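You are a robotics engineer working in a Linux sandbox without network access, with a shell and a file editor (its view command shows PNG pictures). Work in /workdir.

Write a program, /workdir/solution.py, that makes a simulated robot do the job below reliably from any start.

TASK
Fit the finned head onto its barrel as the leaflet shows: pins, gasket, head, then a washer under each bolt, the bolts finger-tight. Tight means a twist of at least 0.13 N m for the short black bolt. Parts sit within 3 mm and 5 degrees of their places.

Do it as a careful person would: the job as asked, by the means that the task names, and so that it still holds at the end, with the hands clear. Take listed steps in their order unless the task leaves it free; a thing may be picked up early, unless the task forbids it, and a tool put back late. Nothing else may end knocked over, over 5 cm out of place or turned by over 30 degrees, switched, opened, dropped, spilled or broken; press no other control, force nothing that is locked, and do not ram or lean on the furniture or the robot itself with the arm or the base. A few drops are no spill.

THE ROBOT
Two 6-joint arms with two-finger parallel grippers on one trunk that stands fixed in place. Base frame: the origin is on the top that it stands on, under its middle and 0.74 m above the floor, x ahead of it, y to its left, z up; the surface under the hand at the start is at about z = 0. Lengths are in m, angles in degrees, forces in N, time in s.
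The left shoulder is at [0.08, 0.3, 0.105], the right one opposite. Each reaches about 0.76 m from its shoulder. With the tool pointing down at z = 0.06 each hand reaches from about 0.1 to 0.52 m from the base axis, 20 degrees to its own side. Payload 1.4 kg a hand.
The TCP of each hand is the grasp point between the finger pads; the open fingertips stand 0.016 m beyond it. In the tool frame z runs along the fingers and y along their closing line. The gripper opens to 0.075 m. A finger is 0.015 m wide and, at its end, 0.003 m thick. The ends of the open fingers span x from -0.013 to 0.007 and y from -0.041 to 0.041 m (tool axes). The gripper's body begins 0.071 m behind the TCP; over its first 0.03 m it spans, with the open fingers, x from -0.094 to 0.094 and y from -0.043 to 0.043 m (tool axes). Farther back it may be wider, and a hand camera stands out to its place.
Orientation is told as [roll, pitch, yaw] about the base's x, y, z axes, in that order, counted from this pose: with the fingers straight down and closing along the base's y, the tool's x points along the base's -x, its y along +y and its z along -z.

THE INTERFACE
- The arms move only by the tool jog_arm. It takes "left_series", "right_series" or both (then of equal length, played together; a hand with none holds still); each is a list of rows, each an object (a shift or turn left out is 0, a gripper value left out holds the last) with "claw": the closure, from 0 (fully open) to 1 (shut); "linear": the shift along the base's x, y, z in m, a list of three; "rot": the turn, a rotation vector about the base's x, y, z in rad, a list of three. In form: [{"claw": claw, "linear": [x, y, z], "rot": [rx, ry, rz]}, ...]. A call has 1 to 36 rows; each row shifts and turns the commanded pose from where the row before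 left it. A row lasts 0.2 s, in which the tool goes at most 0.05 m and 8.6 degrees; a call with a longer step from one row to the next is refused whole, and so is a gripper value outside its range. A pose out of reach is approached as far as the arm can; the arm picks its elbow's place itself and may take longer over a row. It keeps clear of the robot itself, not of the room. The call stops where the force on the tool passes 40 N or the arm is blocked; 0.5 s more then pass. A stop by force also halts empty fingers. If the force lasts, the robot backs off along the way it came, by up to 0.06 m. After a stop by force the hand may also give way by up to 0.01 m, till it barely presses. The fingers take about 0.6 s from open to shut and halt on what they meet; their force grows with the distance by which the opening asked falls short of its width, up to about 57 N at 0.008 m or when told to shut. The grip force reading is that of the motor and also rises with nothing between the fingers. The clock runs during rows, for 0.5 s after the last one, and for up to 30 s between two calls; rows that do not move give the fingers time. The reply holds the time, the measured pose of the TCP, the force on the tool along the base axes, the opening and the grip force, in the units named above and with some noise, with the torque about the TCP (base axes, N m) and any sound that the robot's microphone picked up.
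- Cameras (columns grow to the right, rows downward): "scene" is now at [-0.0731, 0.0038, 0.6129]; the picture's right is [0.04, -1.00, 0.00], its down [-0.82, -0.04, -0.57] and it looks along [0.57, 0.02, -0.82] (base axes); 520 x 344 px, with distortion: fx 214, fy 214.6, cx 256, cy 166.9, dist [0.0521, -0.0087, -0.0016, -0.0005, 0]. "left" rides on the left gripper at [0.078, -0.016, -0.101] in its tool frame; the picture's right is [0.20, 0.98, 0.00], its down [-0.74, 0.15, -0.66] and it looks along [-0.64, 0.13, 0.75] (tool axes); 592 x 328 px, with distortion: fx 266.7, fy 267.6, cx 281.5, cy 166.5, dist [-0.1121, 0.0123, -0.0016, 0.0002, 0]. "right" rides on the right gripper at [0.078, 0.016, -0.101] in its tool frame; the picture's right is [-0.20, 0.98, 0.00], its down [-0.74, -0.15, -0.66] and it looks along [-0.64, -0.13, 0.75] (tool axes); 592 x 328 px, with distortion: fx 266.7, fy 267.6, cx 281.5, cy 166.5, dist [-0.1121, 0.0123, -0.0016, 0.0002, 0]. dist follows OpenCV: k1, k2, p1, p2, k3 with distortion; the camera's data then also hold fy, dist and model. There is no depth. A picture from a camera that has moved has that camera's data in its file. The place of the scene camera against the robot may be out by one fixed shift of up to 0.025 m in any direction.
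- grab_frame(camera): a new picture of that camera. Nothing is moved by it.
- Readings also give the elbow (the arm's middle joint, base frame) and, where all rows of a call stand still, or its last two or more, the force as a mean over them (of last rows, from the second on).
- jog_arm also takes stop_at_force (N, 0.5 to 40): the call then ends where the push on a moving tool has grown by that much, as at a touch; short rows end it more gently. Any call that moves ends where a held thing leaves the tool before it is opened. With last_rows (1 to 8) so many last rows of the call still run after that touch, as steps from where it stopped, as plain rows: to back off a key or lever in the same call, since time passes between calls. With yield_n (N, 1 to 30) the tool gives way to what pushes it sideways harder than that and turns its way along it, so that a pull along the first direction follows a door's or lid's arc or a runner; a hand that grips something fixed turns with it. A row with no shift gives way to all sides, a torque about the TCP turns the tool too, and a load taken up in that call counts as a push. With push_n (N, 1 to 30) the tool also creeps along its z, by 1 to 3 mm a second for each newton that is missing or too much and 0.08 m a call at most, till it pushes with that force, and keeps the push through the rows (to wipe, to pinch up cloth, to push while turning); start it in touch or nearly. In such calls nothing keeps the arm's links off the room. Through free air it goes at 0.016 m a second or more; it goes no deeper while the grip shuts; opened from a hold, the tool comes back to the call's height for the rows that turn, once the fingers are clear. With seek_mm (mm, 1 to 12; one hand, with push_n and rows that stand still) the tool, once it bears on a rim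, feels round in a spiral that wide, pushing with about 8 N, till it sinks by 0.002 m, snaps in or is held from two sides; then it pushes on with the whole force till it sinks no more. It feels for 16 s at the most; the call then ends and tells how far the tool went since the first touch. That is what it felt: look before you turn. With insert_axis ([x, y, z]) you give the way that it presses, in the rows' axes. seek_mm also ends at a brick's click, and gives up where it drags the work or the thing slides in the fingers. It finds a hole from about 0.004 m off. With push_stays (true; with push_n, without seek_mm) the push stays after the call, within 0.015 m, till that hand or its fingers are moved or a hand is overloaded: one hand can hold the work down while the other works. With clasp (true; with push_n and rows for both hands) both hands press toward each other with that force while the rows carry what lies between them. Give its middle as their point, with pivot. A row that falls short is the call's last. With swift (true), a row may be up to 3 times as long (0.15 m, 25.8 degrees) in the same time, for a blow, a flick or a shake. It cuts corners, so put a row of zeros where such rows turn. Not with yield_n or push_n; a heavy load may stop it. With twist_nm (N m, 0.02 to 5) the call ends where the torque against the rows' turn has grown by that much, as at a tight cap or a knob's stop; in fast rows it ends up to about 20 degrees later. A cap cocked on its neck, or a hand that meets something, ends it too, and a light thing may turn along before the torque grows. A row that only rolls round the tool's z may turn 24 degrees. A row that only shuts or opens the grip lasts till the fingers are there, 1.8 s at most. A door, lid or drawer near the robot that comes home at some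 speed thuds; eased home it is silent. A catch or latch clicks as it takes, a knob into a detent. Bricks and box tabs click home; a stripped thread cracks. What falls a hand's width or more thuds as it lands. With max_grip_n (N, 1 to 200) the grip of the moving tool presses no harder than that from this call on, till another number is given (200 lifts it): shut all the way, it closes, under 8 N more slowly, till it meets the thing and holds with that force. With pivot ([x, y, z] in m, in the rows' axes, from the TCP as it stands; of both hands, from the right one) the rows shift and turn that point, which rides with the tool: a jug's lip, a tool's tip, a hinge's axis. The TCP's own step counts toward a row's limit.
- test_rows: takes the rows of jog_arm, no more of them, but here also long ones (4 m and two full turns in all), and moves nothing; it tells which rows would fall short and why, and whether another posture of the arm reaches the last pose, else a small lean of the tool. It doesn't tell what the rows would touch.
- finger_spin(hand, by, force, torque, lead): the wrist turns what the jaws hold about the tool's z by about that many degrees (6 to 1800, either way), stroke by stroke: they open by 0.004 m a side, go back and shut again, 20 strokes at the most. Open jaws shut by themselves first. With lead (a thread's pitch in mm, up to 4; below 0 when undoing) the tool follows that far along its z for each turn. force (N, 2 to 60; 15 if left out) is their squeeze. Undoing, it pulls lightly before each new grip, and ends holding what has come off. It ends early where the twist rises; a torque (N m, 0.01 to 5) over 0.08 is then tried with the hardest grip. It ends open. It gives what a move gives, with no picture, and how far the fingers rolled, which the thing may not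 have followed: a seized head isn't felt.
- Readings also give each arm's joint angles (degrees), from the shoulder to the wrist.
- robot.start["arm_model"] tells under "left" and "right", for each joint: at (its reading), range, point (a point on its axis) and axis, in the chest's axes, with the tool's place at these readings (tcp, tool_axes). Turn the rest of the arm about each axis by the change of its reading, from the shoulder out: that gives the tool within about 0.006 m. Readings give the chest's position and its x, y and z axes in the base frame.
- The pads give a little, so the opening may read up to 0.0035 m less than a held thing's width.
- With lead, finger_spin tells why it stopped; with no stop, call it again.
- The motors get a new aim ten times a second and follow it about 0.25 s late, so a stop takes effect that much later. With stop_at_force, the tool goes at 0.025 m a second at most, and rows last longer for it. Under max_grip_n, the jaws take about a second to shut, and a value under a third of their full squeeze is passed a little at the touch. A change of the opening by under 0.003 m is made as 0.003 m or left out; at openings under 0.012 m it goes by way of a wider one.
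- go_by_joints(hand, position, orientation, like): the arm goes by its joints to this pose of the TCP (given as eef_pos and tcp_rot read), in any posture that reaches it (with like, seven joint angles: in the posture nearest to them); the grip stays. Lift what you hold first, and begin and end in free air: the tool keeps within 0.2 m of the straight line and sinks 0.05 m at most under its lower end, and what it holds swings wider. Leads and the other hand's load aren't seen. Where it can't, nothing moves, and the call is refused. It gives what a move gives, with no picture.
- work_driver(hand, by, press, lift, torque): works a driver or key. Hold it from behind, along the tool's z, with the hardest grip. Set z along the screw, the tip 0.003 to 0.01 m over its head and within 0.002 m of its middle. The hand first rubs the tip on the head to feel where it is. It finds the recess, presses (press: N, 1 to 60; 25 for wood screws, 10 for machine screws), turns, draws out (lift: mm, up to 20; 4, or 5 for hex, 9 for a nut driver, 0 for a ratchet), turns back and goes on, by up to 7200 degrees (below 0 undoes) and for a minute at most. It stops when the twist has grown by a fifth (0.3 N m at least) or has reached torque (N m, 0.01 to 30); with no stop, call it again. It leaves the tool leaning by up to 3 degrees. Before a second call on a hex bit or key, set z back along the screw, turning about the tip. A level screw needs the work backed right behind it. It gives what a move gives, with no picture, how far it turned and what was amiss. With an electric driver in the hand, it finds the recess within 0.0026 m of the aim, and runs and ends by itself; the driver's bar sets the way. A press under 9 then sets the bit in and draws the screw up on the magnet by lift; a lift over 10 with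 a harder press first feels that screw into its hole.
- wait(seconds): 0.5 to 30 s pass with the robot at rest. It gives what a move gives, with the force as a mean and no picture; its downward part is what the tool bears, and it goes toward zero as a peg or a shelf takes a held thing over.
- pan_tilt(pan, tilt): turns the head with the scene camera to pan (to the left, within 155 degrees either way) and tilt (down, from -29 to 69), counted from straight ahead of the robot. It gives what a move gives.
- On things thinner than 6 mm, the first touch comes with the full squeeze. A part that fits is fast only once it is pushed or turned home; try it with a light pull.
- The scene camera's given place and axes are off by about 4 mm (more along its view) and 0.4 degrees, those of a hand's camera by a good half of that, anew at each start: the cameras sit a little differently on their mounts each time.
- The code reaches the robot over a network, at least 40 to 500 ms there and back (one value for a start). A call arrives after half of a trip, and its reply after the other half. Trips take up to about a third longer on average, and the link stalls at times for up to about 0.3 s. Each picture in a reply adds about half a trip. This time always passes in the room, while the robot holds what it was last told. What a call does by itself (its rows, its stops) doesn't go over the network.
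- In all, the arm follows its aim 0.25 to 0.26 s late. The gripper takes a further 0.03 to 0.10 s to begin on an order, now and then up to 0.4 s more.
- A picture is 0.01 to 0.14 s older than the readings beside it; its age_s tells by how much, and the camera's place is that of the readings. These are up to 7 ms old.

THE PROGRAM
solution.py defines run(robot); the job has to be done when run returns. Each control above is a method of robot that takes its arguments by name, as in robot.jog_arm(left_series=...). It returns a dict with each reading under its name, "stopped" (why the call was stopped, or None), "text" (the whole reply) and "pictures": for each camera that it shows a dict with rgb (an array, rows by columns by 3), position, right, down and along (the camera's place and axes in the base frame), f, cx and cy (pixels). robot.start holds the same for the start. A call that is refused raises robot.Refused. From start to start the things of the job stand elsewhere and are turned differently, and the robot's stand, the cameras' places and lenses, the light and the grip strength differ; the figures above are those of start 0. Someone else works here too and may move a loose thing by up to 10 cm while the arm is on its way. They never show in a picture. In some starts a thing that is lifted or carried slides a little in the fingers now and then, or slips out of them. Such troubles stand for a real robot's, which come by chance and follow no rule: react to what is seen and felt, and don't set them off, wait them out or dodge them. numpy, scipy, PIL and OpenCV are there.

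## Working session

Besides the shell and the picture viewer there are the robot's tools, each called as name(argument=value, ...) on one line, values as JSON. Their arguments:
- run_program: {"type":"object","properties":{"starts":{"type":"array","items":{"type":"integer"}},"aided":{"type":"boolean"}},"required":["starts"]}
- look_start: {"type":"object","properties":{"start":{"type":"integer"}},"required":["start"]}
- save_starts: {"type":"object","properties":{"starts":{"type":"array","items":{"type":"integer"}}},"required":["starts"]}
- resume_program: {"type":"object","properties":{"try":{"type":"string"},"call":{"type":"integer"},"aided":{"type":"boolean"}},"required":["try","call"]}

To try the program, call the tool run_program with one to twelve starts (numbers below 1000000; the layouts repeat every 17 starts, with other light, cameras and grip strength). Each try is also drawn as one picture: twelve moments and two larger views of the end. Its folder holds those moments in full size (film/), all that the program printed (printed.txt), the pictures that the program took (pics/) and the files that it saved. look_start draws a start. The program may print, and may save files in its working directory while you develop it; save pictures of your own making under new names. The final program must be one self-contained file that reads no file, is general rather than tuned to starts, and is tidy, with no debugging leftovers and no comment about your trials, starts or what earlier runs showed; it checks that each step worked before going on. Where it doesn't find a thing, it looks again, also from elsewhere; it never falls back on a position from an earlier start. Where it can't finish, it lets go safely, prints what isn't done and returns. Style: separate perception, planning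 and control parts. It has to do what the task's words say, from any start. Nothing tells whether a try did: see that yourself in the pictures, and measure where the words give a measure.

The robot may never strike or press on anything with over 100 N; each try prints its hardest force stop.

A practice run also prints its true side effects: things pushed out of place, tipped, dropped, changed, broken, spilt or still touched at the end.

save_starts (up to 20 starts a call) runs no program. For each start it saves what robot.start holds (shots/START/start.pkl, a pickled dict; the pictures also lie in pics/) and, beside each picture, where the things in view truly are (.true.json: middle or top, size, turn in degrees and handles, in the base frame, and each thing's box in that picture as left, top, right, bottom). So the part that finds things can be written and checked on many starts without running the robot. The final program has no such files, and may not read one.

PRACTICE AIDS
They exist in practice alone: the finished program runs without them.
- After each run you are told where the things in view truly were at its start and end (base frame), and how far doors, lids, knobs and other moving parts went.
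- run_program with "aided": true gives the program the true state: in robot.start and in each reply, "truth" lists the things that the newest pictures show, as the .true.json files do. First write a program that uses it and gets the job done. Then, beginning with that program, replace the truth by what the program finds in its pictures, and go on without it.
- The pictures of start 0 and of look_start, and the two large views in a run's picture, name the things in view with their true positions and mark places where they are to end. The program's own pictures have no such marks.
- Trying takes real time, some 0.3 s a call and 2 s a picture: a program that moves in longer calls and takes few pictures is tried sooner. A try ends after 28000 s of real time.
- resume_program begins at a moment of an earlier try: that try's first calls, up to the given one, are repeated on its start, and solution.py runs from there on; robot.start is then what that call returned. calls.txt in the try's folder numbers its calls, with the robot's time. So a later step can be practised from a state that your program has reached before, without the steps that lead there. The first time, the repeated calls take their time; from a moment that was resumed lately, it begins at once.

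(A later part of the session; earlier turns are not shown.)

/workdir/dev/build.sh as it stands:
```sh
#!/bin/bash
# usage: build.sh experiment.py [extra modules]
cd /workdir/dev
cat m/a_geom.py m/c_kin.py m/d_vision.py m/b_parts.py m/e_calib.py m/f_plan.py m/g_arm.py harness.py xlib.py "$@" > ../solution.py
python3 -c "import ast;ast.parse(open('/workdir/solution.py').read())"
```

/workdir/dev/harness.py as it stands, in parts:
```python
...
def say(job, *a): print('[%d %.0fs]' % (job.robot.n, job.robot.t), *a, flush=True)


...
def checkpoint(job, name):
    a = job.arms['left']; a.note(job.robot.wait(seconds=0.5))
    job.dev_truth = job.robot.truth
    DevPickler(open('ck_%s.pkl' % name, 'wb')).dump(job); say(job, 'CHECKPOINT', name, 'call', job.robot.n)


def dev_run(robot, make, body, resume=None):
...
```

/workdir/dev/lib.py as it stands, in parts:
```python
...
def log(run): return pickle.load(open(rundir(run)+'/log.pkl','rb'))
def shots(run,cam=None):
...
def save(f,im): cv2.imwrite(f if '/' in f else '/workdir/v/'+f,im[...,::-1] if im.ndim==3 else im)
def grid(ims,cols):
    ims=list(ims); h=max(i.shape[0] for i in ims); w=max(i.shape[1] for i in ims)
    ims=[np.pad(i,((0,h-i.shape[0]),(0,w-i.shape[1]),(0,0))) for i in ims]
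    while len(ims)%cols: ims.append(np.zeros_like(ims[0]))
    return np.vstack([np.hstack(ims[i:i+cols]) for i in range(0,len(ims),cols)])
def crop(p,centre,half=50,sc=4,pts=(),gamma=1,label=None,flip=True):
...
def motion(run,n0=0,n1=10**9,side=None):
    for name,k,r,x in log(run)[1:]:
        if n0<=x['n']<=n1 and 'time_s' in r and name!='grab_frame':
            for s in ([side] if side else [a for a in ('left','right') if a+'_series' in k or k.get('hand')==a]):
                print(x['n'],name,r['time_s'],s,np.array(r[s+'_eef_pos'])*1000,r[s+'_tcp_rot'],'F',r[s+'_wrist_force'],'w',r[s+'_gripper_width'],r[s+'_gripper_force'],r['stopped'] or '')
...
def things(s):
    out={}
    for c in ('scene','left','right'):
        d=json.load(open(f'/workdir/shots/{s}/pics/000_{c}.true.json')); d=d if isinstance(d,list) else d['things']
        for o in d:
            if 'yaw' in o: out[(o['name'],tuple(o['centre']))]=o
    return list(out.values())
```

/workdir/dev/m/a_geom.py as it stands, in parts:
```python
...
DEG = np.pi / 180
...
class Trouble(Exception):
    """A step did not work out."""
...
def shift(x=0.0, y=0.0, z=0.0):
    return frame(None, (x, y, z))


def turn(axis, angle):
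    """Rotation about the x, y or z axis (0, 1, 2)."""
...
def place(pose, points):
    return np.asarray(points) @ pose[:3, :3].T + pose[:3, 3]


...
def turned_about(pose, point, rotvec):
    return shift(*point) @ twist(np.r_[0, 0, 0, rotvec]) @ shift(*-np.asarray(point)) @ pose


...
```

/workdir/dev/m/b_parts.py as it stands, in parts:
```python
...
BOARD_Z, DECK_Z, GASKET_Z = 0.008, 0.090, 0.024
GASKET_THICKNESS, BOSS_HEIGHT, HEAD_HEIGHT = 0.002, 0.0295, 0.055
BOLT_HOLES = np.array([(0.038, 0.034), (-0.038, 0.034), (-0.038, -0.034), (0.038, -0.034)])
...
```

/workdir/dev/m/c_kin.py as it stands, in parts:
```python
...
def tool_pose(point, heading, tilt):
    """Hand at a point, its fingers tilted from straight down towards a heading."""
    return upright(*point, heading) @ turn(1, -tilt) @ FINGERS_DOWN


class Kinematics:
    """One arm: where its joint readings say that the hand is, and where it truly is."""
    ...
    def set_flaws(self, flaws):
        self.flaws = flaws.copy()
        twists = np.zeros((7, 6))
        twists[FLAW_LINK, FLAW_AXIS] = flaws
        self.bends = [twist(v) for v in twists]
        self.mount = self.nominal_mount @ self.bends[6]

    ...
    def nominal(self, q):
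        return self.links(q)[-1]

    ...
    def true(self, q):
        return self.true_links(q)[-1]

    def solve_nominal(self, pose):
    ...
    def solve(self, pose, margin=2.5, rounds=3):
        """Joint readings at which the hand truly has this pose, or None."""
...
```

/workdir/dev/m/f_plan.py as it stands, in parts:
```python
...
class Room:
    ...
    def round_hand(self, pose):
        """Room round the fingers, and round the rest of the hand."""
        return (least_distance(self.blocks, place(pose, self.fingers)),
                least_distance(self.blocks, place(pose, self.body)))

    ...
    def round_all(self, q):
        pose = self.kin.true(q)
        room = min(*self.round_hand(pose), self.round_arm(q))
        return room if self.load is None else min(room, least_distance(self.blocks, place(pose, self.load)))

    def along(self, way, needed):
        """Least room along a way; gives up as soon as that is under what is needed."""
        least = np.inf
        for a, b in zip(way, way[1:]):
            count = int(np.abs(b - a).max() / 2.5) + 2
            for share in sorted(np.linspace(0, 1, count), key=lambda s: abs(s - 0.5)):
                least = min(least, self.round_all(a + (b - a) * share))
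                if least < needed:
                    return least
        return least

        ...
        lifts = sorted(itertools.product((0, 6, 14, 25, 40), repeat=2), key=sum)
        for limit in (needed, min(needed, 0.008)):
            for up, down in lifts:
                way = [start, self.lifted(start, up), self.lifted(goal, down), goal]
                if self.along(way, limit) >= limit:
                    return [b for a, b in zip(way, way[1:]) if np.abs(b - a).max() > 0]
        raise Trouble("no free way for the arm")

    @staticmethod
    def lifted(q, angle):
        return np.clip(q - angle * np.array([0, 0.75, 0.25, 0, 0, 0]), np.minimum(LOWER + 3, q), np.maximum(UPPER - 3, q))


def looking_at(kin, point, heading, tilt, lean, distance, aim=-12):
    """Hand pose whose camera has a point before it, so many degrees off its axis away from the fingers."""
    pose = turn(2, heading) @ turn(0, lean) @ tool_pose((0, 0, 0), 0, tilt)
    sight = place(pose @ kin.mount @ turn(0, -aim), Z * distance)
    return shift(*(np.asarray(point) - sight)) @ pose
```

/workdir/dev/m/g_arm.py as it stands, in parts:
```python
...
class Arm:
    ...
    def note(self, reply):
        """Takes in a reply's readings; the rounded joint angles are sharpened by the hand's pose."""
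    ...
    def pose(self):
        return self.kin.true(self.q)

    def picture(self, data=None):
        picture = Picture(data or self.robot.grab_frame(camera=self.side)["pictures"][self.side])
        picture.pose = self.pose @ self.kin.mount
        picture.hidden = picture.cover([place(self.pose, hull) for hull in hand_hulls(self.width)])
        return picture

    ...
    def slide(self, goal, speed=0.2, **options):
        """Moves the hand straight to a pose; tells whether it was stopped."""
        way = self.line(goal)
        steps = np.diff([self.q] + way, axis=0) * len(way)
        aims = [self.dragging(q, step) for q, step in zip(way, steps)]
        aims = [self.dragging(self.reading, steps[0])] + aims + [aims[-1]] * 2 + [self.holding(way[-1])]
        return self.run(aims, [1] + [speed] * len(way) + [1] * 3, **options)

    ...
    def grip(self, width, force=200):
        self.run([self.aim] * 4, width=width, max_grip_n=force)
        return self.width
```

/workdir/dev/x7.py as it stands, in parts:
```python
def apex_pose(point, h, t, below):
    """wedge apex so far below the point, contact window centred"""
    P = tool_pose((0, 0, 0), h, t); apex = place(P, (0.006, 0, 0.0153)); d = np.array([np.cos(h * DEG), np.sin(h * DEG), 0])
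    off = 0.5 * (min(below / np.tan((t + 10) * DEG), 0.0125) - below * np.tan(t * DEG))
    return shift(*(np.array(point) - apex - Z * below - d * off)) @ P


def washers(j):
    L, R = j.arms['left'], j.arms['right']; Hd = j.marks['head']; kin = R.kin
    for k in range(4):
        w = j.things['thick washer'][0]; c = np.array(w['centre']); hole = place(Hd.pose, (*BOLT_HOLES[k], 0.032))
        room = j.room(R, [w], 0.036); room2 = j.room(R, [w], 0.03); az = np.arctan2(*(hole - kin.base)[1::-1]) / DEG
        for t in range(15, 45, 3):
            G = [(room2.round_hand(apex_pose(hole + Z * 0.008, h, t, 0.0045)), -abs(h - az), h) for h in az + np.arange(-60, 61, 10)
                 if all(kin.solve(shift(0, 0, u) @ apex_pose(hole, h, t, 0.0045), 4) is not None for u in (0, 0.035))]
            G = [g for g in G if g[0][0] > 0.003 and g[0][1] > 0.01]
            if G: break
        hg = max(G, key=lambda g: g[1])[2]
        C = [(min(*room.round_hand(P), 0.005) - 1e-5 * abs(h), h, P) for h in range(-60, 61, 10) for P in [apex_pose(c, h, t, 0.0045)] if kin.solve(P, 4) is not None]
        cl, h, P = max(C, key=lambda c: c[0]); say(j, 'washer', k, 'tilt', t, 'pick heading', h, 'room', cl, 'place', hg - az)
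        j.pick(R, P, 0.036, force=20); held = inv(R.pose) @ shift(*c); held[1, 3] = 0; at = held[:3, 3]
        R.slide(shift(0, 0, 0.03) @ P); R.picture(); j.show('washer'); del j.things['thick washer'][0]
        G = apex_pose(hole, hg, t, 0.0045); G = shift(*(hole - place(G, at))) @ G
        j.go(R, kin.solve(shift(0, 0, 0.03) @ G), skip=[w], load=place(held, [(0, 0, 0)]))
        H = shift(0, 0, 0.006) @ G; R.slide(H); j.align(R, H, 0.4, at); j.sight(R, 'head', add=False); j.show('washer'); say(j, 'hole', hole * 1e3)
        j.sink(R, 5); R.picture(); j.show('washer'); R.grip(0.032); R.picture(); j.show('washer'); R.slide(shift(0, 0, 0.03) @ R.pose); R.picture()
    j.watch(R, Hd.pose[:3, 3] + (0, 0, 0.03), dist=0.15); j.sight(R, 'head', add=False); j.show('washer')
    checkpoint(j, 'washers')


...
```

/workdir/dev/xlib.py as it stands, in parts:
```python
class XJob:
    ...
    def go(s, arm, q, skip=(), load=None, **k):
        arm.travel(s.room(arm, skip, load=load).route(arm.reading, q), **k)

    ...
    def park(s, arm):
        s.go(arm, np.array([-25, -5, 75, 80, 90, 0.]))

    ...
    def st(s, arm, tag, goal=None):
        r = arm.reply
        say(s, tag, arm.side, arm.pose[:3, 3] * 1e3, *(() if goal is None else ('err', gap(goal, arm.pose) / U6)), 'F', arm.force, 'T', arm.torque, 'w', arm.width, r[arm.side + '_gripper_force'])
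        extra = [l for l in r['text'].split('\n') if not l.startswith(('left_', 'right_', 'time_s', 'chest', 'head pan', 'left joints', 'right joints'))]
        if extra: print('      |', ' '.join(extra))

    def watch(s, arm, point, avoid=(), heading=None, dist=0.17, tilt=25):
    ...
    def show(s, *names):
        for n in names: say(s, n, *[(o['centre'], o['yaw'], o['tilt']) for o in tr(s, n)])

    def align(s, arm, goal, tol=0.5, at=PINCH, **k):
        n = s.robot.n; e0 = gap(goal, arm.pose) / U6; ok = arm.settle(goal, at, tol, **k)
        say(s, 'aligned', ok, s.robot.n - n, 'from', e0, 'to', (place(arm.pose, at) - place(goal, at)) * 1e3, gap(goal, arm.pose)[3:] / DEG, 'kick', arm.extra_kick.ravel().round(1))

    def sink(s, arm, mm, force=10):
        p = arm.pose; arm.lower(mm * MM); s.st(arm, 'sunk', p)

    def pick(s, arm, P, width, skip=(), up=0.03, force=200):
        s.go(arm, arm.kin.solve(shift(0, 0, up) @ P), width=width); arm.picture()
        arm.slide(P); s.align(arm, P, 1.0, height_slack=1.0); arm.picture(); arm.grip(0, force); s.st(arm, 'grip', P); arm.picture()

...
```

```bash
cd /workdir/dev; sed -i 's/GASKET_THICKNESS, BOSS_HEIGHT, HEAD_HEIGHT = 0.002, 0.0295, 0.055/GASKET_THICKNESS, BOSS_HEIGHT, HEAD_HEIGHT = 0.002, 0.032, 0.056/' m/b_parts.py
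python3 - <<'EOF'
s=open('x7.py').read()
open('xlib.py','a').write(s[:s.index('def washers')].rstrip()+'\n')
EOF
cat > x8.py <<'EOF'


def bolt_in(j, k, t=35):
    L, R = j.arms['left'], j.arms['right']; Hd = j.marks['head']; kin = R.kin
    b = [o for o in j.things['short black bolt'] if o['tilt'] < 30 and o['centre'][2] < 0.1][0]; c = np.array(b['centre'])
    hole = place(Hd.pose, (*BOLT_HOLES[k], 0.036)); az = np.arctan2(*(hole - kin.base)[1::-1]) / DEG
    room = j.room(R, [b], 0.032)
    C = [(min(*room.round_hand(P), 0.008) - 1e-5 * abs(h), h, P) for h in range(-60, 61, 30) for P in [apex_pose(c + Z * 0.026, h, t, 0.007)] if kin.solve(P, 4) is not None]
    cl, h, P = max(C, key=lambda c: c[0]); say(j, 'bolt', k, 'pick heading', h, 'room', cl)
    j.pick(R, P, 0.032); held = inv(R.pose) @ shift(*c - Z * 0.029); held[1, 3] = 0; at = held[:3, 3]
    R.slide(shift(0, 0, 0.045) @ P); R.picture(); j.show('black bolt'); j.things['short black bolt'].remove(b)
    G = tool_pose((0, 0, 0), az, t); G = shift(*(hole - place(G, at))) @ G
    j.go(R, kin.solve(shift(0, 0, 0.02) @ G), skip=[b], load=place(held, [(0, 0, 0)]))
    H = shift(0, 0, 0.004) @ G; R.slide(H); j.align(R, H, 0.4, at); R.picture(); j.show('black bolt'); say(j, 'hole', hole * 1e3)
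    L.picture()
    j.sink(R, 12); R.picture(); j.show('black bolt', 'washer'); L.picture()
    R.slide(shift(0, 0, -0.02) @ R.pose); j.st(R, 'deep'); R.picture(); j.show('black bolt', 'washer')
    R.grip(0.03); R.picture(); j.show('black bolt'); R.slide(shift(0, 0, 0.03) @ R.pose); R.picture(); L.picture()


def body(j):
    L, R = j.arms['left'], j.arms['right']; Hd = j.marks['head']
    j.things['thick washer'] = []
    j.watch(R, np.array((0.443, -0.19, 0.04)), dist=0.16, tilt=20)
    j.watch(L, Hd.pose[:3, 3] + (0, 0, 0.045), dist=0.22, tilt=35, heading=-45); L.picture()
    bolt_in(j, 2); bolt_in(j, 0); j.park(R)
    checkpoint(j, 'bolts_in')


def run(robot): dev_run(robot, XJob, body, '/workdir/runs/016_start6/ck_washers.pkl')
EOF
./build.sh x8.py
```

```text
(no output)
```

resume_program(try="016_start6", call=256, aided=true)

```text
start 6: the program ran to its end; ended at 496 s after 15 calls; force stops 0; side effects: hj bolt0 is still touched; picture: runs/017_start6/film.png
truly, at the start (base frame, m): finned cylinder barrel middle [0.358, 0.019, 0.045], turned -90.0 degrees; locating pin middle [0.31, 0.172, 0.02], turned 119.0 degrees; locating pin middle [0.378, 0.196, 0.02], turned 69.0 degrees; copper head gasket middle [0.367, 0.279, 0.023], turned -81.0 degrees; finned cylinder head middle [0.277, -0.178, 0.036], turned 123.0 degrees; thick washer middle [0.313, -0.297, 0.018], turned -90.0 degrees; thick washer middle [0.313, -0.347, 0.018], turned -90.0 degrees; thick washer middle [0.373, -0.297, 0.018], turned -90.0 degrees; thick washer middle [0.373, -0.347, 0.018], turned -90.0 degrees; short black bolt middle [0.443, -0.166, 0.037], turned -90.0 degrees; short black bolt middle [0.443, -0.216, 0.037], turned -90.0 degrees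; short black bolt middle [0.431, -0.366, 0.016], turned -52.0 degrees; short black bolt middle [0.419, -0.3, 0.016], turned 3.0 degrees; gasket board middle [0.371, 0.244, 0.011], turned -81.0 degrees; bolt board middle [0.368, -0.241, 0.019], turned -90.0 degrees; leaflet middle [0.625, -0.025, 0.133], turned -91.0 degrees
truly, at the end (base frame, m): finned cylinder barrel middle [0.358, 0.019, 0.045], turned -90.0 degrees; copper head gasket middle [0.347, 0.019, 0.091], turned -90.0 degrees; finned cylinder head middle [0.357, 0.019, 0.12], turned -90.0 degrees; thick washer middle [0.376, -0.005, 0.125], turned -39.0 degrees; thick washer middle [0.39, 0.058, 0.126], turned -42.0 degrees; thick washer middle [0.323, 0.057, 0.126], turned -35.0 degrees; thick washer middle [0.323, -0.019, 0.126], turned -43.0 degrees; short black bolt middle [0.371, 0.03, 0.171], turned -46.0 degrees; short black bolt middle [0.443, -0.216, 0.037], turned -90.0 degrees; short black bolt middle [0.431, -0.366, 0.016], turned -53.0 degrees; short black bolt middle [0.419, -0.3, 0.016], turned 3.0 degrees; gasket board middle [0.371, 0.244, 0.011], turned -81.0 degrees; leaflet middle [0.625, -0.025, 0.133], turned -91.0 degrees; bolt board middle [0.368, -0.241, 0.019], turned -90.0 degrees
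```

```bash
cd /workdir/dev; cat ../runs/017*/out.txt | cut -c1-230
```

```text
[259 476s] bolt 2 pick heading 0 room 0.008
[265 487s] aligned True 3 from [ 0.92  0.26  1.36 -0.23 -0.05  0.05] to [ 0.2  -0.59 -0.72] [-0.45  0.35 -0.43] kick [ 0.  -0.2  0.  -0.2 -0.2 -0.1  0.   0.5  0.   0.2  0.   0.2]
[267 489s] grip right [ 439.85 -165.5    76.55] err [ 1.76  0.5   4.57 -0.15 -0.46 -0.39] F [0.1 0.  0.1] T [ 0.   -0.02  0.03] w 0.0158 59.2
[270 493s] black bolt ([0.442, -0.165, 0.08], -90.0, 2) ([0.443, -0.216, 0.037], -90.0, 0) ([0.431, -0.366, 0.016], -53.0, 83) ([0.419, -0.3, 0.016], 3.0, 83)
Traceback (most recent call last):
  File "solution.py", line 946, in dev_run
    try: body(job)
         ~~~~^^^^^
  File "solution.py", line 1092, in body
    bolt_in(j, 2); bolt_in(j, 0); j.park(R)
    ~~~~~~~^^^^^^
  File "solution.py", line 1079, in bolt_in
    j.go(R, kin.solve(shift(0, 0, 0.02) @ G), skip=[b], load=place(held, [(0, 0, 0)]))
    ~~~~^^^^^^^^^^^^^^^^^^^^^^^^^^^^^^^^^^^^^^^^^^^^^^^^^^^^^^^^^^^^^^^^^^^^^^^^^^^^^^
  File "solution.py", line 992, in go
    arm.travel(s.room(arm, skip, load=load).route(arm.reading, q), **k)
    ~~~~~~~~~~^^^^^^^^^^^^^^^^^^^^^^^^^^^^^^^^^^^^^^^^^^^^^^^^^^^^^^^^^
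  File "solution.py", line 820, in travel
    raise Trouble("the arm was stopped on its way")
<run_path>.Trouble: the arm was stopped on its way
[271 496s] end; real 26 s
```

```bash
cd /workdir/dev; python3 - <<'EOF'
exec(open('lib.py').read())
L=log('017')
name,k,r,x=L[-1]; print(r['text'][:600]); print(r['stopped'])
kin=Kinematics('right'); kin.set_flaws(x['right'][1])
q=x['right'][0]; P=kin.true(q); tip=place(inv(P),(0.442,-0.165,0.051))
N=kin.nominal(L[-3][3]['right'][3]); print(len(k['right_series']))
N=kin.nominal(x['right'][3])
rows=k['right_series']
q0=L[-2][3]['right'][3]; N=kin.nominal(q0)
for row in rows:
    N=shift(*row['linear'])@turned_about(N,N[:3,3],row['rot']); qq=kin.solve_nominal(N); print(qq, place(kin.true(qq),tip)*1e3)
motion('017',260,268)
S=shots('017','right')
save('a.png',grid([crop(p,place(p.tool,(0,0,0.015)),60,3,gamma=.6) for p in S[-4:]],4))
EOF
```

```text
time_s: 495.6
left_eef_pos: [0.2893, 0.0601, 0.2027]
left_tcp_rot: [-2.8, -38.9, -41.6]
left_wrist_force: [-2.4, 2.1, 2.1]
left_wrist_torque: [-0.31, -0.23, 0.1]
left_gripper_width: 0.0751
left_gripper_force: 0.2
left_joint angles: [45.8, -11.3, 0.0, 102.9, 49.4, 89.9, 3.3]
left_elbow: [0.0381, 0.3229, 0.3638]
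right_eef_pos: [0.3657, 0.0364, 0.2172]
right_tcp_rot: [-4.8, -39.3, 48.9]
right_wrist_force: [2.1, -3.6, -3.0]
right_wrist_torque: [0.24, -0.06, -0.07]
right_gripper_width: 0.0158
right_gripper_force: 59.2
right_joint angles: [49.6, 16.5, 0.0, 70.5, 53.7, 95.2, 0.5]
right_elbow: [0.1218
None
15
[ 27.28   7.78  97.76  38.71 101.98  14.87] [ 440.11 -135.43   68.06]
[ 30.8    9.2   93.46  41.42 100.38  12.62] [ 432.99 -106.53   79.24]
[34.33 10.62 89.17 44.12 98.77 10.38] [423.27 -78.21  90.27]
[37.85 12.05 84.87 46.82 97.17  8.13] [411.02 -50.72 101.14]
[41.37 13.47 80.58 49.52 95.57  5.89] [396.33 -24.27 111.8 ]
[44.89 14.89 76.28 52.23 93.97  3.64] [379.3    0.92 122.23]
[48.41 16.31 71.99 54.93 92.36  1.4 ] [360.07  24.65 132.41]
[51.93 17.74 67.69 57.63 90.76 -0.85] [338.77  46.73 142.3 ]
[52.75 18.04 66.69 58.25 90.39 -1.37] [333.54  51.62 144.8 ]
[53.57 18.34 65.69 58.87 90.02 -1.89] [328.21  56.41 147.28]
[54.39 18.64 64.7  59.49 89.65 -2.41] [322.77  61.09 149.74]
[54.39 18.64 64.7  59.49 89.65 -2.41] [322.77  61.09 149.74]
[54.39 18.64 64.7  59.49 89.65 -2.41] [322.77  61.09 149.74]
[54.39 18.64 64.7  59.49 89.65 -2.41] [322.77  61.09 149.74]
[54.06 17.46 65.52 58.71 90.18 -1.83] [325.8   58.95 155.08]
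260 jog_arm 479.5 right [ 441.7 -160.   108.3] [-1.6, -36.8, 2.9] F [0.5, 0.2, 0.4] w 0.032 0.1 
262 jog_arm 482.3 right [ 440.7 -160.    79.5] [-1.5, -37.0, 2.9] F [0.0, 0.5, 0.2] w 0.032 0.0 
263 jog_arm 483.9 right [ 439.  -160.3   76.3] [-1.5, -36.2, 2.6] F [-0.1, -0.6, 0.2] w 0.032 0.1 
264 jog_arm 485.4 right [ 439.1 -160.1   76.5] [-1.5, -36.3, 2.6] F [-2.2, -1.4, -1.0] w 0.032 0.1 
265 jog_arm 487.0 right [ 440.1 -160.9   77.4] [-1.8, -36.5, 2.6] F [-0.1, -0.2, 0.7] w 0.032 0.1 
267 jog_arm 489.2 right [ 441.5 -159.8   82.8] [-1.4, -37.3, 2.4] F [0.1, 0.0, 0.1] w 0.0158 59.2 
```

View /workdir/v/a.png

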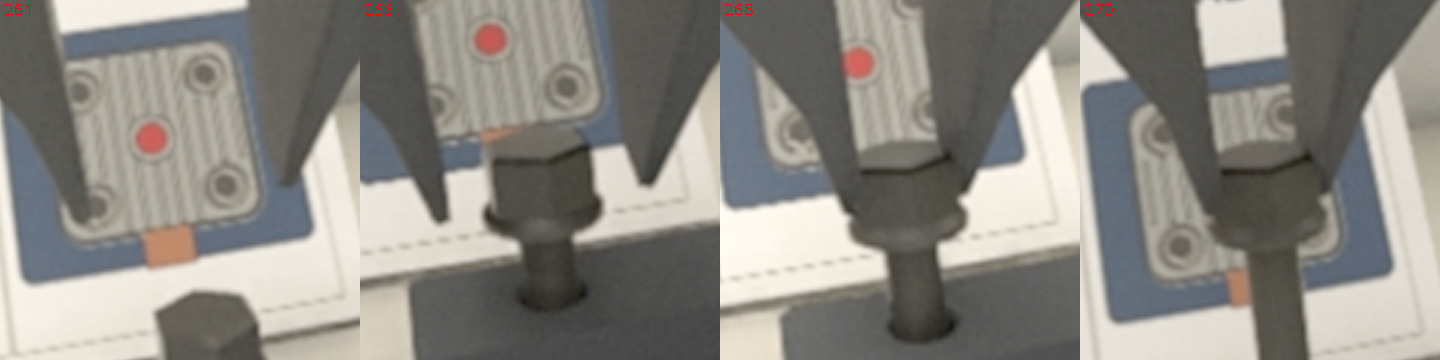

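```bash
cd /workdir/dev; python3 - <<'EOF'
s=open('m/f_plan.py').read()
a=s.index("    def along(self"); b=s.index("    @staticmethod\n    def lifted")
s=s[:a]+'''    def passes(self, way, wanted):
        """Whether a way keeps the wanted room, save near its ends, which may be tighter."""
        ends = [(self.kin.true(q)[:3, 3], self.round_all(q) - 0.002) for q in (way[0], way[-1])]
        for a, b in zip(way, way[1:]):
            count = int(np.abs(b - a).max() / 2.0) + 2
            for share in sorted(np.linspace(0, 1, count), key=lambda s: abs(s - 0.5)):
                q = a + (b - a) * share
                point = self.kin.true(q)[:3, 3]
                if self.round_all(q) < min([wanted] + [room + 0.2 * norm(point - end) for end, room in ends]):
                    return False
        return True

    def route(self, start, goal):
        """Joint waypoints from start to goal, lifting the arm where the direct way is tight."""
        for wanted in (0.025, 0.014):
            for up, down in sorted(itertools.product((0, 6, 14, 25, 40), repeat=2), key=sum):
                way = [start, self.lifted(start, up), self.lifted(goal, down), goal]
                if self.passes(way, wanted):
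                    return [b for a, b in zip(way, way[1:]) if np.abs(b - a).max() > 0] or [goal]
        raise Trouble("no free way for the arm")

'''+s[b:]
open('m/f_plan.py','w').write(s)
s=open('x8.py').read()
s=s.replace("j.watch(L, Hd.pose[:3, 3] + (0, 0, 0.045), dist=0.22, tilt=35, heading=-45); L.picture()","j.go(L, L.kin.solve(looking_at(L.kin, Hd.pose[:3, 3] + (0, 0, 0.04), -45, 40, 0, 0.29, -22))); print(L.pose[:3, 3]); L.picture()")
s=s.replace("apex_pose(c + Z * 0.026, h, t, 0.007)","apex_pose(c + Z * 0.027, h, t, 0.006)").replace("j.pick(R, P, 0.032); held = inv(R.pose) @","j.pick(R, P, 0.032); print(R.aim - R.reading); held = inv(R.pose) @")
open('x8.py','w').write(s)
EOF
./build.sh x8.py
```

```text
(no output)
```

resume_program(try="016_start6", call=256, aided=true)

```text
start 6: the program ran to its end; ended at 564 s after 60 calls; force stops 0; side effects: none; picture: runs/018_start6/film.png
truly, at the start (base frame, m): finned cylinder barrel middle [0.358, 0.019, 0.045], turned -90.0 degrees; locating pin middle [0.31, 0.172, 0.02], turned 119.0 degrees; locating pin middle [0.378, 0.196, 0.02], turned 69.0 degrees; copper head gasket middle [0.367, 0.279, 0.023], turned -81.0 degrees; finned cylinder head middle [0.277, -0.178, 0.036], turned 123.0 degrees; thick washer middle [0.313, -0.297, 0.018], turned -90.0 degrees; thick washer middle [0.313, -0.347, 0.018], turned -90.0 degrees; thick washer middle [0.373, -0.297, 0.018], turned -90.0 degrees; thick washer middle [0.373, -0.347, 0.018], turned -90.0 degrees; short black bolt middle [0.443, -0.166, 0.037], turned -90.0 degrees; short black bolt middle [0.443, -0.216, 0.037], turned -90.0 degrees; short black bolt middle [0.431, -0.366, 0.016], turned -52.0 degrees;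 short black bolt middle [0.419, -0.3, 0.016], turned 3.0 degrees; gasket board middle [0.371, 0.244, 0.011], turned -81.0 degrees; bolt board middle [0.368, -0.241, 0.019], turned -90.0 degrees; leaflet middle [0.625, -0.025, 0.133], turned -91.0 degrees
truly, at the end (base frame, m): finned cylinder barrel middle [0.358, 0.019, 0.045], turned -90.0 degrees; copper head gasket middle [0.347, 0.019, 0.091], turned -90.0 degrees; finned cylinder head middle [0.357, 0.019, 0.12], turned -90.0 degrees; thick washer middle [0.369, -0.004, 0.124], turned -27.0 degrees; thick washer middle [0.39, 0.058, 0.126], turned -42.0 degrees; thick washer middle [0.323, 0.057, 0.126], turned -35.0 degrees; thick washer middle [0.323, -0.019, 0.126], turned -43.0 degrees; short black bolt middle [0.33, 0.061, 0.157], turned -38.0 degrees; short black bolt middle [0.392, -0.019, 0.118], turned -50.0 degrees; short black bolt middle [0.431, -0.366, 0.016], turned -52.0 degrees; short black bolt middle [0.419, -0.3, 0.016], turned 3.0 degrees; gasket board middle [0.371, 0.244, 0.011], turned -81.0 degrees; bolt board middle [0.368, -0.241, 0.019], turned -90.0 degrees; white wiping cloth middle [0.304, -0.673, 0.018], its own corners [[0.345, -0.757, 0.001], [0.268, -0.72, 0.001], [0.257, -0.673, 0.001], [0.34, -0.543, 0.001]], 30% lying open; leaflet middle [0.625, -0.025, 0.133], turned -91.0 degrees; orange wiping cloth middle [0.065, -0.646, 0.015], its own corners [[0.021, -0.767, 0.01], [0.059, -0.689, 0.001], [0.13, -0.543, 0.001], [0.16, -0.665, 0.001]], 32% lying open
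```

```bash
cd /workdir/dev; cat ../runs/018*/out.txt | cut -c1-180
```

```text
[0.27 0.11 0.26]
[259 476s] bolt 2 pick heading 0 room 0.008
[265 488s] aligned True 3 from [ 0.59 -0.8   1.33 -0.13 -0.09 -0.18] to [0.63 0.17 0.81] [ 0.09  0.05 -0.02] kick [ 0.  -0.5  0.  -0.  -0.  -0.   0.   0.2  0.  -0.1  0.3 -0. ]
[267 490s] grip right [ 438.98 -165.79   74.86] err [ 0.74  0.21  0.89  0.09  0.03 -0.02] F [-0.1 -0.7 -0.1] T [ 0.01  0.   -0.01] w 0.0157 59.6
[ 0.05 -0.47 -0.19 -0.06 -0.17  0.02]
[270 493s] black bolt ([0.44, -0.167, 0.079], -90.0, 1) ([0.443, -0.216, 0.037], -90.0, 0) ([0.431, -0.366, 0.016], -52.0, 83) ([0.419, -0.3, 0.016], 3.0, 83)
[276 506s] aligned True 4 from [ 1.26 -1.15 -2.81 -0.66  0.16 -0.32] to [ 0.14  0.1  -0.1 ] [ 0.17  0.36 -1.18] kick [ 0.  -0.7  0.  -0.1 -0.  -0.   0.   0.3  0.   0.   0.2 -0.1]
[277 506s] black bolt ([0.326, 0.056, 0.16], -38.0, 2) ([0.443, -0.216, 0.037], -90.0, 0) ([0.431, -0.366, 0.016], -52.0, 83) ([0.419, -0.3, 0.016], 3.0, 83)
[277 506s] hole [324.28  56.71 127.83]
[279 510s] sunk right [323.02  54.12 193.98] err [ 0.66  0.73 -4.61 -0.51  0.37 -0.01] F [-1.6 -2.5  0.6] T [-0.04  0.01  0.02] w 0.0158 59.1
[280 510s] black bolt ([0.326, 0.056, 0.156], -38.0, 2) ([0.443, -0.216, 0.037], -90.0, 0) ([0.431, -0.366, 0.016], -52.0, 83) ([0.419, -0.3, 0.016], 3.0, 83)
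[280 510s] washer ([0.369, -0.004, 0.124], -27.0, 0) ([0.39, 0.058, 0.126], -42.0, 0) ([0.323, 0.057, 0.126], -35.0, 0) ([0.323, -0.019, 0.126], -43.0, 0)
[282 513s] deep right [324.23  55.55 193.98] F [ 0.9 -0.2  6.2] T [-0.09  0.09  0.  ] w 0.0158 58.9
[283 513s] black bolt ([0.329, 0.06, 0.156], -38.0, 4) ([0.443, -0.216, 0.037], -90.0, 0) ([0.431, -0.366, 0.016], -52.0, 83) ([0.419, -0.3, 0.016], 3.0, 83)
[283 513s] washer ([0.369, -0.004, 0.124], -27.0, 0) ([0.39, 0.058, 0.126], -42.0, 0) ([0.323, 0.057, 0.126], -35.0, 0) ([0.323, -0.019, 0.126], -43.0, 0)
[285 516s] black bolt ([0.33, 0.061, 0.157], -38.0, 0) ([0.443, -0.216, 0.037], -90.0, 0) ([0.431, -0.366, 0.016], -52.0, 83) ([0.419, -0.3, 0.016], 3.0, 83)
[288 518s] bolt 0 pick heading 0 room 0.008
[293 529s] aligned True 2 from [-0.12  2.19  2.55 -0.13 -0.3   0.45] to [ 0.47 -0.31 -0.28] [-0.62 -0.06 -0.81] kick [ 0.  -0.5  0.  -0.  -0.5 -0.2  0.   0.2  0.   0.   0.5  0.2]
[295 532s] grip right [ 438.81 -215.83   73.82] err [ 0.57  0.17 -0.16 -0.54 -0.05 -0.75] F [-0.3 -0.1 -0.2] T [-0.01  0.    0.02] w 0.0158 59.0
[-0.02 -0.47 -0.17 -0.1  -0.44 -0.28]
[298 535s] black bolt ([0.33, 0.061, 0.157], -38.0, 0) ([0.441, -0.212, 0.08], -89.0, 1) ([0.431, -0.366, 0.016], -52.0, 83) ([0.419, -0.3, 0.016], 3.0, 83)
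[302 545s] aligned True 2 from [ 0.36 -0.3  -2.33 -0.38  0.52 -0.05] to [-0.07 -0.01 -0.9 ] [-0.04  0.39 -0.29] kick [ 0.  -0.2  0.  -0.  -0.2  0.   0.   0.2  0.   0.1  0.2  0.1]
[303 545s] black bolt ([0.33, 0.061, 0.157], -38.0, 0) ([0.392, -0.019, 0.16], -50.0, 1) ([0.431, -0.366, 0.016], -52.0, 83) ([0.419, -0.3, 0.016], 3.0, 83)
[303 545s] hole [391.98 -19.56 127.83]
[305 548s] sunk right [391.1  -20.61 183.96] err [  1.92   1.57 -12.81  -1.14   1.4   -0.01] F [-1.2 -1.2 -0.8] T [ 0.    0.01 -0.03] w 0.0158 58.5
[306 548s] black bolt ([0.33, 0.061, 0.157], -38.0, 0) ([0.393, -0.018, 0.148], -50.0, 2) ([0.431, -0.366, 0.016], -52.0, 83) ([0.419, -0.3, 0.016], 3.0, 83)
[306 548s] washer ([0.369, -0.004, 0.124], -27.0, 0) ([0.39, 0.058, 0.126], -42.0, 0) ([0.323, 0.057, 0.126], -35.0, 0) ([0.323, -0.019, 0.126], -43.0, 0)
[308 552s] deep right [390.83 -20.73 162.53] F [0.9 1.3 1. ] T [-0.05  0.03  0.04] w 0.0158 59.2
[309 552s] black bolt ([0.33, 0.061, 0.157], -38.0, 0) ([0.392, -0.018, 0.125], -50.0, 3) ([0.431, -0.366, 0.016], -52.0, 83) ([0.419, -0.3, 0.016], 3.0, 83)
[309 552s] washer ([0.369, -0.004, 0.124], -27.0, 0) ([0.39, 0.058, 0.126], -42.0, 0) ([0.323, 0.057, 0.126], -35.0, 0) ([0.323, -0.019, 0.126], -43.0, 0)
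[311 554s] black bolt ([0.33, 0.061, 0.157], -38.0, 0) ([0.392, -0.019, 0.118], -50.0, 0) ([0.431, -0.366, 0.016], -52.0, 83) ([0.419, -0.3, 0.016], 3.0, 83)
[316 564s] CHECKPOINT bolts_in call 316
[316 564s] end; real 144 s
```

```bash
cd /workdir/dev; python3 - <<'EOF'
exec(open('lib.py').read())
L=log('018')
for name,k,r,x in L[:26]:
    if r.get('truth'): print(x.get('n'),name,k.get('camera'),[o['centre'] for o in r['truth'] if 'washer' in o['name'] and o['centre'][2]>.1])
motion('018',257,273)
S=shots('018','left')
save('a.png',grid([crop(p,(0.358,0.019,0.14),(70,55),3.2,gamma=.8) for p in S[:3]],3))
EOF
tail -5 ../runs/018*/calls.txt | cut -c1-200
```

```text
None start None [[0.392, -0.019, 0.126], [0.392, 0.057, 0.126], [0.324, 0.057, 0.126], [0.324, -0.02, 0.126]]
257 jog_arm None [[0.392, -0.019, 0.126], [0.392, 0.057, 0.126], [0.324, 0.057, 0.126], [0.324, -0.02, 0.126]]
258 jog_arm None [[0.392, -0.019, 0.126], [0.392, 0.057, 0.126], [0.324, 0.057, 0.126], [0.324, -0.02, 0.126]]
259 grab_frame left [[0.392, -0.019, 0.126], [0.392, 0.057, 0.126], [0.324, 0.057, 0.126], [0.324, -0.02, 0.126]]
260 jog_arm None [[0.392, -0.019, 0.126], [0.392, 0.057, 0.126], [0.324, 0.057, 0.126], [0.324, -0.02, 0.126]]
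261 grab_frame right [[0.392, -0.019, 0.126], [0.392, 0.057, 0.126], [0.324, 0.057, 0.126], [0.324, -0.02, 0.126]]
262 jog_arm None [[0.392, -0.019, 0.126], [0.392, 0.057, 0.126], [0.324, 0.057, 0.126], [0.324, -0.02, 0.126]]
263 jog_arm None [[0.392, -0.019, 0.126], [0.392, 0.057, 0.126], [0.324, 0.057, 0.126], [0.324, -0.02, 0.126]]
264 jog_arm None [[0.392, -0.019, 0.126], [0.392, 0.057, 0.126], [0.324, 0.057, 0.126], [0.324, -0.02, 0.126]]
265 jog_arm None [[0.392, -0.019, 0.126], [0.392, 0.057, 0.126], [0.324, 0.057, 0.126], [0.324, -0.02, 0.126]]
266 grab_frame right [[0.392, -0.019, 0.126], [0.392, 0.057, 0.126], [0.324, 0.057, 0.126], [0.324, -0.02, 0.126]]
267 jog_arm None [[0.392, -0.019, 0.126], [0.392, 0.057, 0.126], [0.324, 0.057, 0.126], [0.324, -0.02, 0.126]]
268 grab_frame right [[0.392, -0.019, 0.126], [0.392, 0.057, 0.126], [0.324, 0.057, 0.126], [0.324, -0.02, 0.126]]
269 jog_arm None [[0.392, -0.019, 0.126], [0.392, 0.057, 0.126], [0.324, 0.057, 0.126], [0.324, -0.02, 0.126]]
270 grab_frame right [[0.392, -0.019, 0.126], [0.392, 0.057, 0.126], [0.324, 0.057, 0.126], [0.324, -0.02, 0.126]]
271 jog_arm None [[0.369, -0.004, 0.124], [0.39, 0.058, 0.126], [0.323, 0.057, 0.126], [0.323, -0.019, 0.126]]
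272 jog_arm None [[0.369, -0.004, 0.124], [0.39, 0.058, 0.126], [0.323, 0.057, 0.126], [0.323, -0.019, 0.126]]
273 jog_arm None [[0.369, -0.004, 0.124], [0.39, 0.058, 0.126], [0.323, 0.057, 0.126], [0.323, -0.019, 0.126]]
274 jog_arm None [[0.369, -0.004, 0.124], [0.39, 0.058, 0.126], [0.323, 0.057, 0.126], [0.323, -0.019, 0.126]]
275 jog_arm None [[0.369, -0.004, 0.124], [0.39, 0.058, 0.126], [0.323, 0.057, 0.126], [0.323, -0.019, 0.126]]
276 jog_arm None [[0.369, -0.004, 0.124], [0.39, 0.058, 0.126], [0.323, 0.057, 0.126], [0.323, -0.019, 0.126]]
277 grab_frame right [[0.369, -0.004, 0.124], [0.39, 0.058, 0.126], [0.323, 0.057, 0.126], [0.323, -0.019, 0.126]]
278 grab_frame left [[0.369, -0.004, 0.124], [0.39, 0.058, 0.126], [0.323, 0.057, 0.126], [0.323, -0.019, 0.126]]
279 jog_arm None [[0.369, -0.004, 0.124], [0.39, 0.058, 0.126], [0.323, 0.057, 0.126], [0.323, -0.019, 0.126]]
280 grab_frame right [[0.369, -0.004, 0.124], [0.39, 0.058, 0.126], [0.323, 0.057, 0.126], [0.323, -0.019, 0.126]]
281 grab_frame left [[0.369, -0.004, 0.124], [0.39, 0.058, 0.126], [0.323, 0.057, 0.126], [0.323, -0.019, 0.126]]
257 jog_arm 471.7 right [ 384.5 -199.   115.3] [-1.8, -21.9, 19.5] F [0.1, 0.3, -0.3] w 0.032 0.0 
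258 jog_arm 475.9 left [261.7  99.5 267.5] [-2.8, -44.0, -42.8] F [0.2, 0.3, -0.6] w 0.0749 0.0 
260 jog_arm 480.0 right [ 438.9 -162.9  110.1] [-1.5, -36.3, 3.2] F [0.2, 0.3, 0.7] w 0.032 0.0 
262 jog_arm 482.8 right [ 440.5 -161.1   81.5] [-1.4, -37.0, 2.6] F [0.6, 0.1, -0.4] w 0.032 0.1 
263 jog_arm 484.4 right [ 440.3 -160.9   78. ] [-1.5, -36.5, 2.8] F [-1.1, -0.8, -0.6] w 0.032 0.0 
264 jog_arm 486.0 right [ 440.6 -160.5   78.6] [-1.4, -36.6, 2.7] F [-1.5, -0.9, -0.7] w 0.032 0.1 
265 jog_arm 487.5 right [ 440.6 -160.4   80.9] [-1.1, -36.9, 2.6] F [-1.0, -0.3, -1.4] w 0.032 0.1 
267 jog_arm 489.7 right [ 440.8 -160.5   81. ] [-1.1, -36.9, 2.6] F [-0.1, -0.7, -0.1] w 0.0157 59.6 
269 jog_arm 493.3 right [ 438.5 -161.3  123.3] [-1.4, -36.4, 2.8] F [0.4, 0.9, -0.3] w 0.0157 59.2 
271 jog_arm 497.5 right [325.1  61.2 222.2] [-1.9, -37.3, 56.3] F [0.4, 0.2, -1.4] w 0.0158 59.2 
272 jog_arm 499.9 right [324.6  61.3 206.1] [-1.8, -37.0, 56.2] F [-0.2, 1.3, -0.9] w 0.0158 59.5 
273 jog_arm 501.5 right [323.7  62.1 206.3] [-0.8, -37.1, 54.5] F [1.3, 0.6, 0.5] w 0.0158 59.6 
312 556.6 s jog_arm
313 556.9 s grab_frame
314 557.3 s grab_frame
315 562.4 s jog_arm
316 563.7 s wait
```

View /workdir/v/a.png

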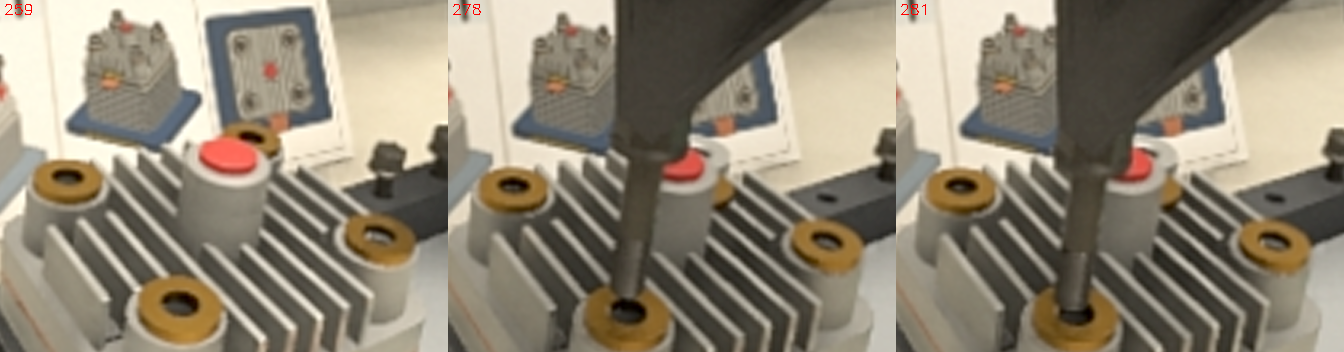

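```bash
cd /workdir/dev; cat > x9.py <<'EOF'


def body(j):
    L, R = j.arms['left'], j.arms['right']; Hd = j.marks['head']; kin = R.kin
    j.things['short black bolt'] = [o for o in j.things['short black bolt'] if o['centre'][2] < 0.1]
    top = np.array((0.392, -0.0193, 0.147)); az = np.arctan2(*(top - kin.base)[1::-1]) / DEG
    for t in range(0, 30, 2):
        P = tool_pose(top - Z * 0.004, az, t) @ shift(0, 0, -0.010)
        if all(kin.solve(P @ turn(2, a), 3) is not None for a in (-30, 0, 30)) and kin.solve(shift(0, 0, 0.02) @ P, 2) is not None: break
    say(j, 'tilt', t, kin.solve(P))
    H = tool_pose(top + Z * 0.04, az, t + 10)
    j.go(R, kin.solve(H), width=0.03); R.slide(shift(0, 0, 0.015) @ P); R.slide(P); j.align(R, P, 0.5, height_slack=0.7); R.picture(); L.picture()
    checkpoint(j, 'at_bolt')
    for k in range(4):
        R.note(j.robot.finger_spin(hand='right', by=360, force=15, torque=0.2, lead=1.5)); j.st(R, 'spun', P); R.picture(); L.picture(); j.show('black bolt', 'barrel')


def run(robot): dev_run(robot, XJob, body, '/workdir/runs/018_start6/ck_bolts_in.pkl')
EOF
./build.sh x9.py
```

```text
(no output)
```

resume_program(try="018_start6", call=316, aided=true)

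```text
start 6: the program ran to its end; ended at 631 s after 19 calls; force stops 0; side effects: hj bolt1 is still touched; picture: runs/019_start6/film.png
truly, at the start (base frame, m): finned cylinder barrel middle [0.358, 0.019, 0.045], turned -90.0 degrees; locating pin middle [0.31, 0.172, 0.02], turned 119.0 degrees; locating pin middle [0.378, 0.196, 0.02], turned 69.0 degrees; copper head gasket middle [0.367, 0.279, 0.023], turned -81.0 degrees; finned cylinder head middle [0.277, -0.178, 0.036], turned 123.0 degrees; thick washer middle [0.313, -0.297, 0.018], turned -90.0 degrees; thick washer middle [0.313, -0.347, 0.018], turned -90.0 degrees; thick washer middle [0.373, -0.297, 0.018], turned -90.0 degrees; thick washer middle [0.373, -0.347, 0.018], turned -90.0 degrees; short black bolt middle [0.443, -0.166, 0.037], turned -90.0 degrees; short black bolt middle [0.443, -0.216, 0.037], turned -90.0 degrees; short black bolt middle [0.431, -0.366, 0.016], turned -52.0 degrees; short black bolt middle [0.419, -0.3, 0.016], turned 3.0 degrees; gasket board middle [0.371, 0.244, 0.011], turned -81.0 degrees; bolt board middle [0.368, -0.241, 0.019], turned -90.0 degrees; leaflet middle [0.625, -0.025, 0.133], turned -91.0 degrees
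truly, at the end (base frame, m): finned cylinder barrel middle [0.358, 0.019, 0.045], turned -90.0 degrees; copper head gasket middle [0.347, 0.019, 0.091], turned -90.0 degrees; finned cylinder head middle [0.357, 0.019, 0.12], turned -90.0 degrees; thick washer middle [0.369, -0.004, 0.124], turned -27.0 degrees; thick washer middle [0.39, 0.058, 0.126], turned -42.0 degrees; thick washer middle [0.323, 0.057, 0.126], turned -35.0 degrees; thick washer middle [0.323, -0.019, 0.126], turned -43.0 degrees; short black bolt middle [0.33, 0.061, 0.157], turned -38.0 degrees; short black bolt middle [0.392, -0.019, 0.117], turned 22.0 degrees; short black bolt middle [0.431, -0.366, 0.016], turned -52.0 degrees; short black bolt middle [0.419, -0.3, 0.016], turned 3.0 degrees; leaflet middle [0.625, -0.025, 0.133], turned -91.0 degrees; bolt board middle [0.368, -0.241, 0.019], turned -90.0 degrees; gasket board middle [0.371, 0.244, 0.011], turned -81.0 degrees
```

```bash
cd /workdir/dev; cat ../runs/019*/out.txt | cut -c1-400; cat ../runs/019*/printed.txt | tail
```

```text
[316 0s] tilt 14 [40.92 35.79 49.27 78.61 90.07 -2.02]
[320 576s] aligned True 1 from [ 0.75 -0.57 -0.46  0.12 -0.03  0.  ] to [ 0.36  0.07 -0.57] [ 0.32  0.1  -0.05] kick [ 0.  -0.1  0.  -0.  -0.1  0.   0.   0.   0.   0.   0.   0. ]
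[323 578s] CHECKPOINT at_bolt call 323
   [stop] 324 finger_spin the grip shut on nothing
[324 621s] spun right [386.24 -24.66 163.01] err [-3.91 -3.8  10.31 -1.12 -2.68 12.46] F [0.9 0.4 1.9] T [ 0.02  0.03 -0.01] w 0.0009 0.2
      | fingers rolled: 280.0 strokes: 4 stopped: the grip shut on nothing
[326 621s] black bolt ([0.33, 0.061, 0.157], -38.0, 0) ([0.392, -0.019, 0.117], 22.0, 0) ([0.431, -0.366, 0.016], -52.0, 83) ([0.419, -0.3, 0.016], 3.0, 83)
[326 621s] barrel ([0.358, 0.019, 0.045], -90.0, 0)
   [stop] 327 finger_spin the jaws are shut, and hold nothing
[327 624s] spun right [386.26 -24.57 163.  ] err [-3.89 -3.71 10.3  -1.11 -2.69 12.46] F [1.4 1.1 1.4] T [-0.01  0.05 -0.01] w 0.0009 0.2
      | fingers rolled: 0.0 strokes: 0 stopped: the jaws are shut, and hold nothing
[329 624s] black bolt ([0.33, 0.061, 0.157], -38.0, 0) ([0.392, -0.019, 0.117], 22.0, 0) ([0.431, -0.366, 0.016], -52.0, 83) ([0.419, -0.3, 0.016], 3.0, 83)
[329 624s] barrel ([0.358, 0.019, 0.045], -90.0, 0)
   [stop] 330 finger_spin the jaws are shut, and hold nothing
[330 627s] spun right [386.25 -24.59 162.99] err [-3.91 -3.72 10.28 -1.1  -2.71 12.46] F [ 0.1 -0.2  1. ] T [-0.01  0.   -0.01] w 0.0009 0.1
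      | fingers rolled: 0.0 strokes: 0 stopped: the jaws are shut, and hold nothing
[332 627s] black bolt ([0.33, 0.061, 0.157], -38.0, 0) ([0.392, -0.019, 0.117], 22.0, 0) ([0.431, -0.366, 0.016], -52.0, 83) ([0.419, -0.3, 0.016], 3.0, 83)
[332 627s] barrel ([0.358, 0.019, 0.045], -90.0, 0)
   [stop] 333 finger_spin the jaws are shut, and hold nothing
[333 630s] spun right [386.25 -24.59 162.99] err [-3.91 -3.72 10.28 -1.1  -2.71 12.46] F [0.5 0.4 2.9] T [ 0.    0.07 -0.03] w 0.0009 0.1
      | fingers rolled: 0.0 strokes: 0 stopped: the jaws are shut, and hold nothing
[335 630s] black bolt ([0.33, 0.061, 0.157], -38.0, 0) ([0.392, -0.019, 0.117], 22.0, 0) ([0.431, -0.366, 0.016], -52.0, 83) ([0.419, -0.3, 0.016], 3.0, 83)
[335 630s] barrel ([0.358, 0.019, 0.045], -90.0, 0)
[335 630s] end; real 179 s
```

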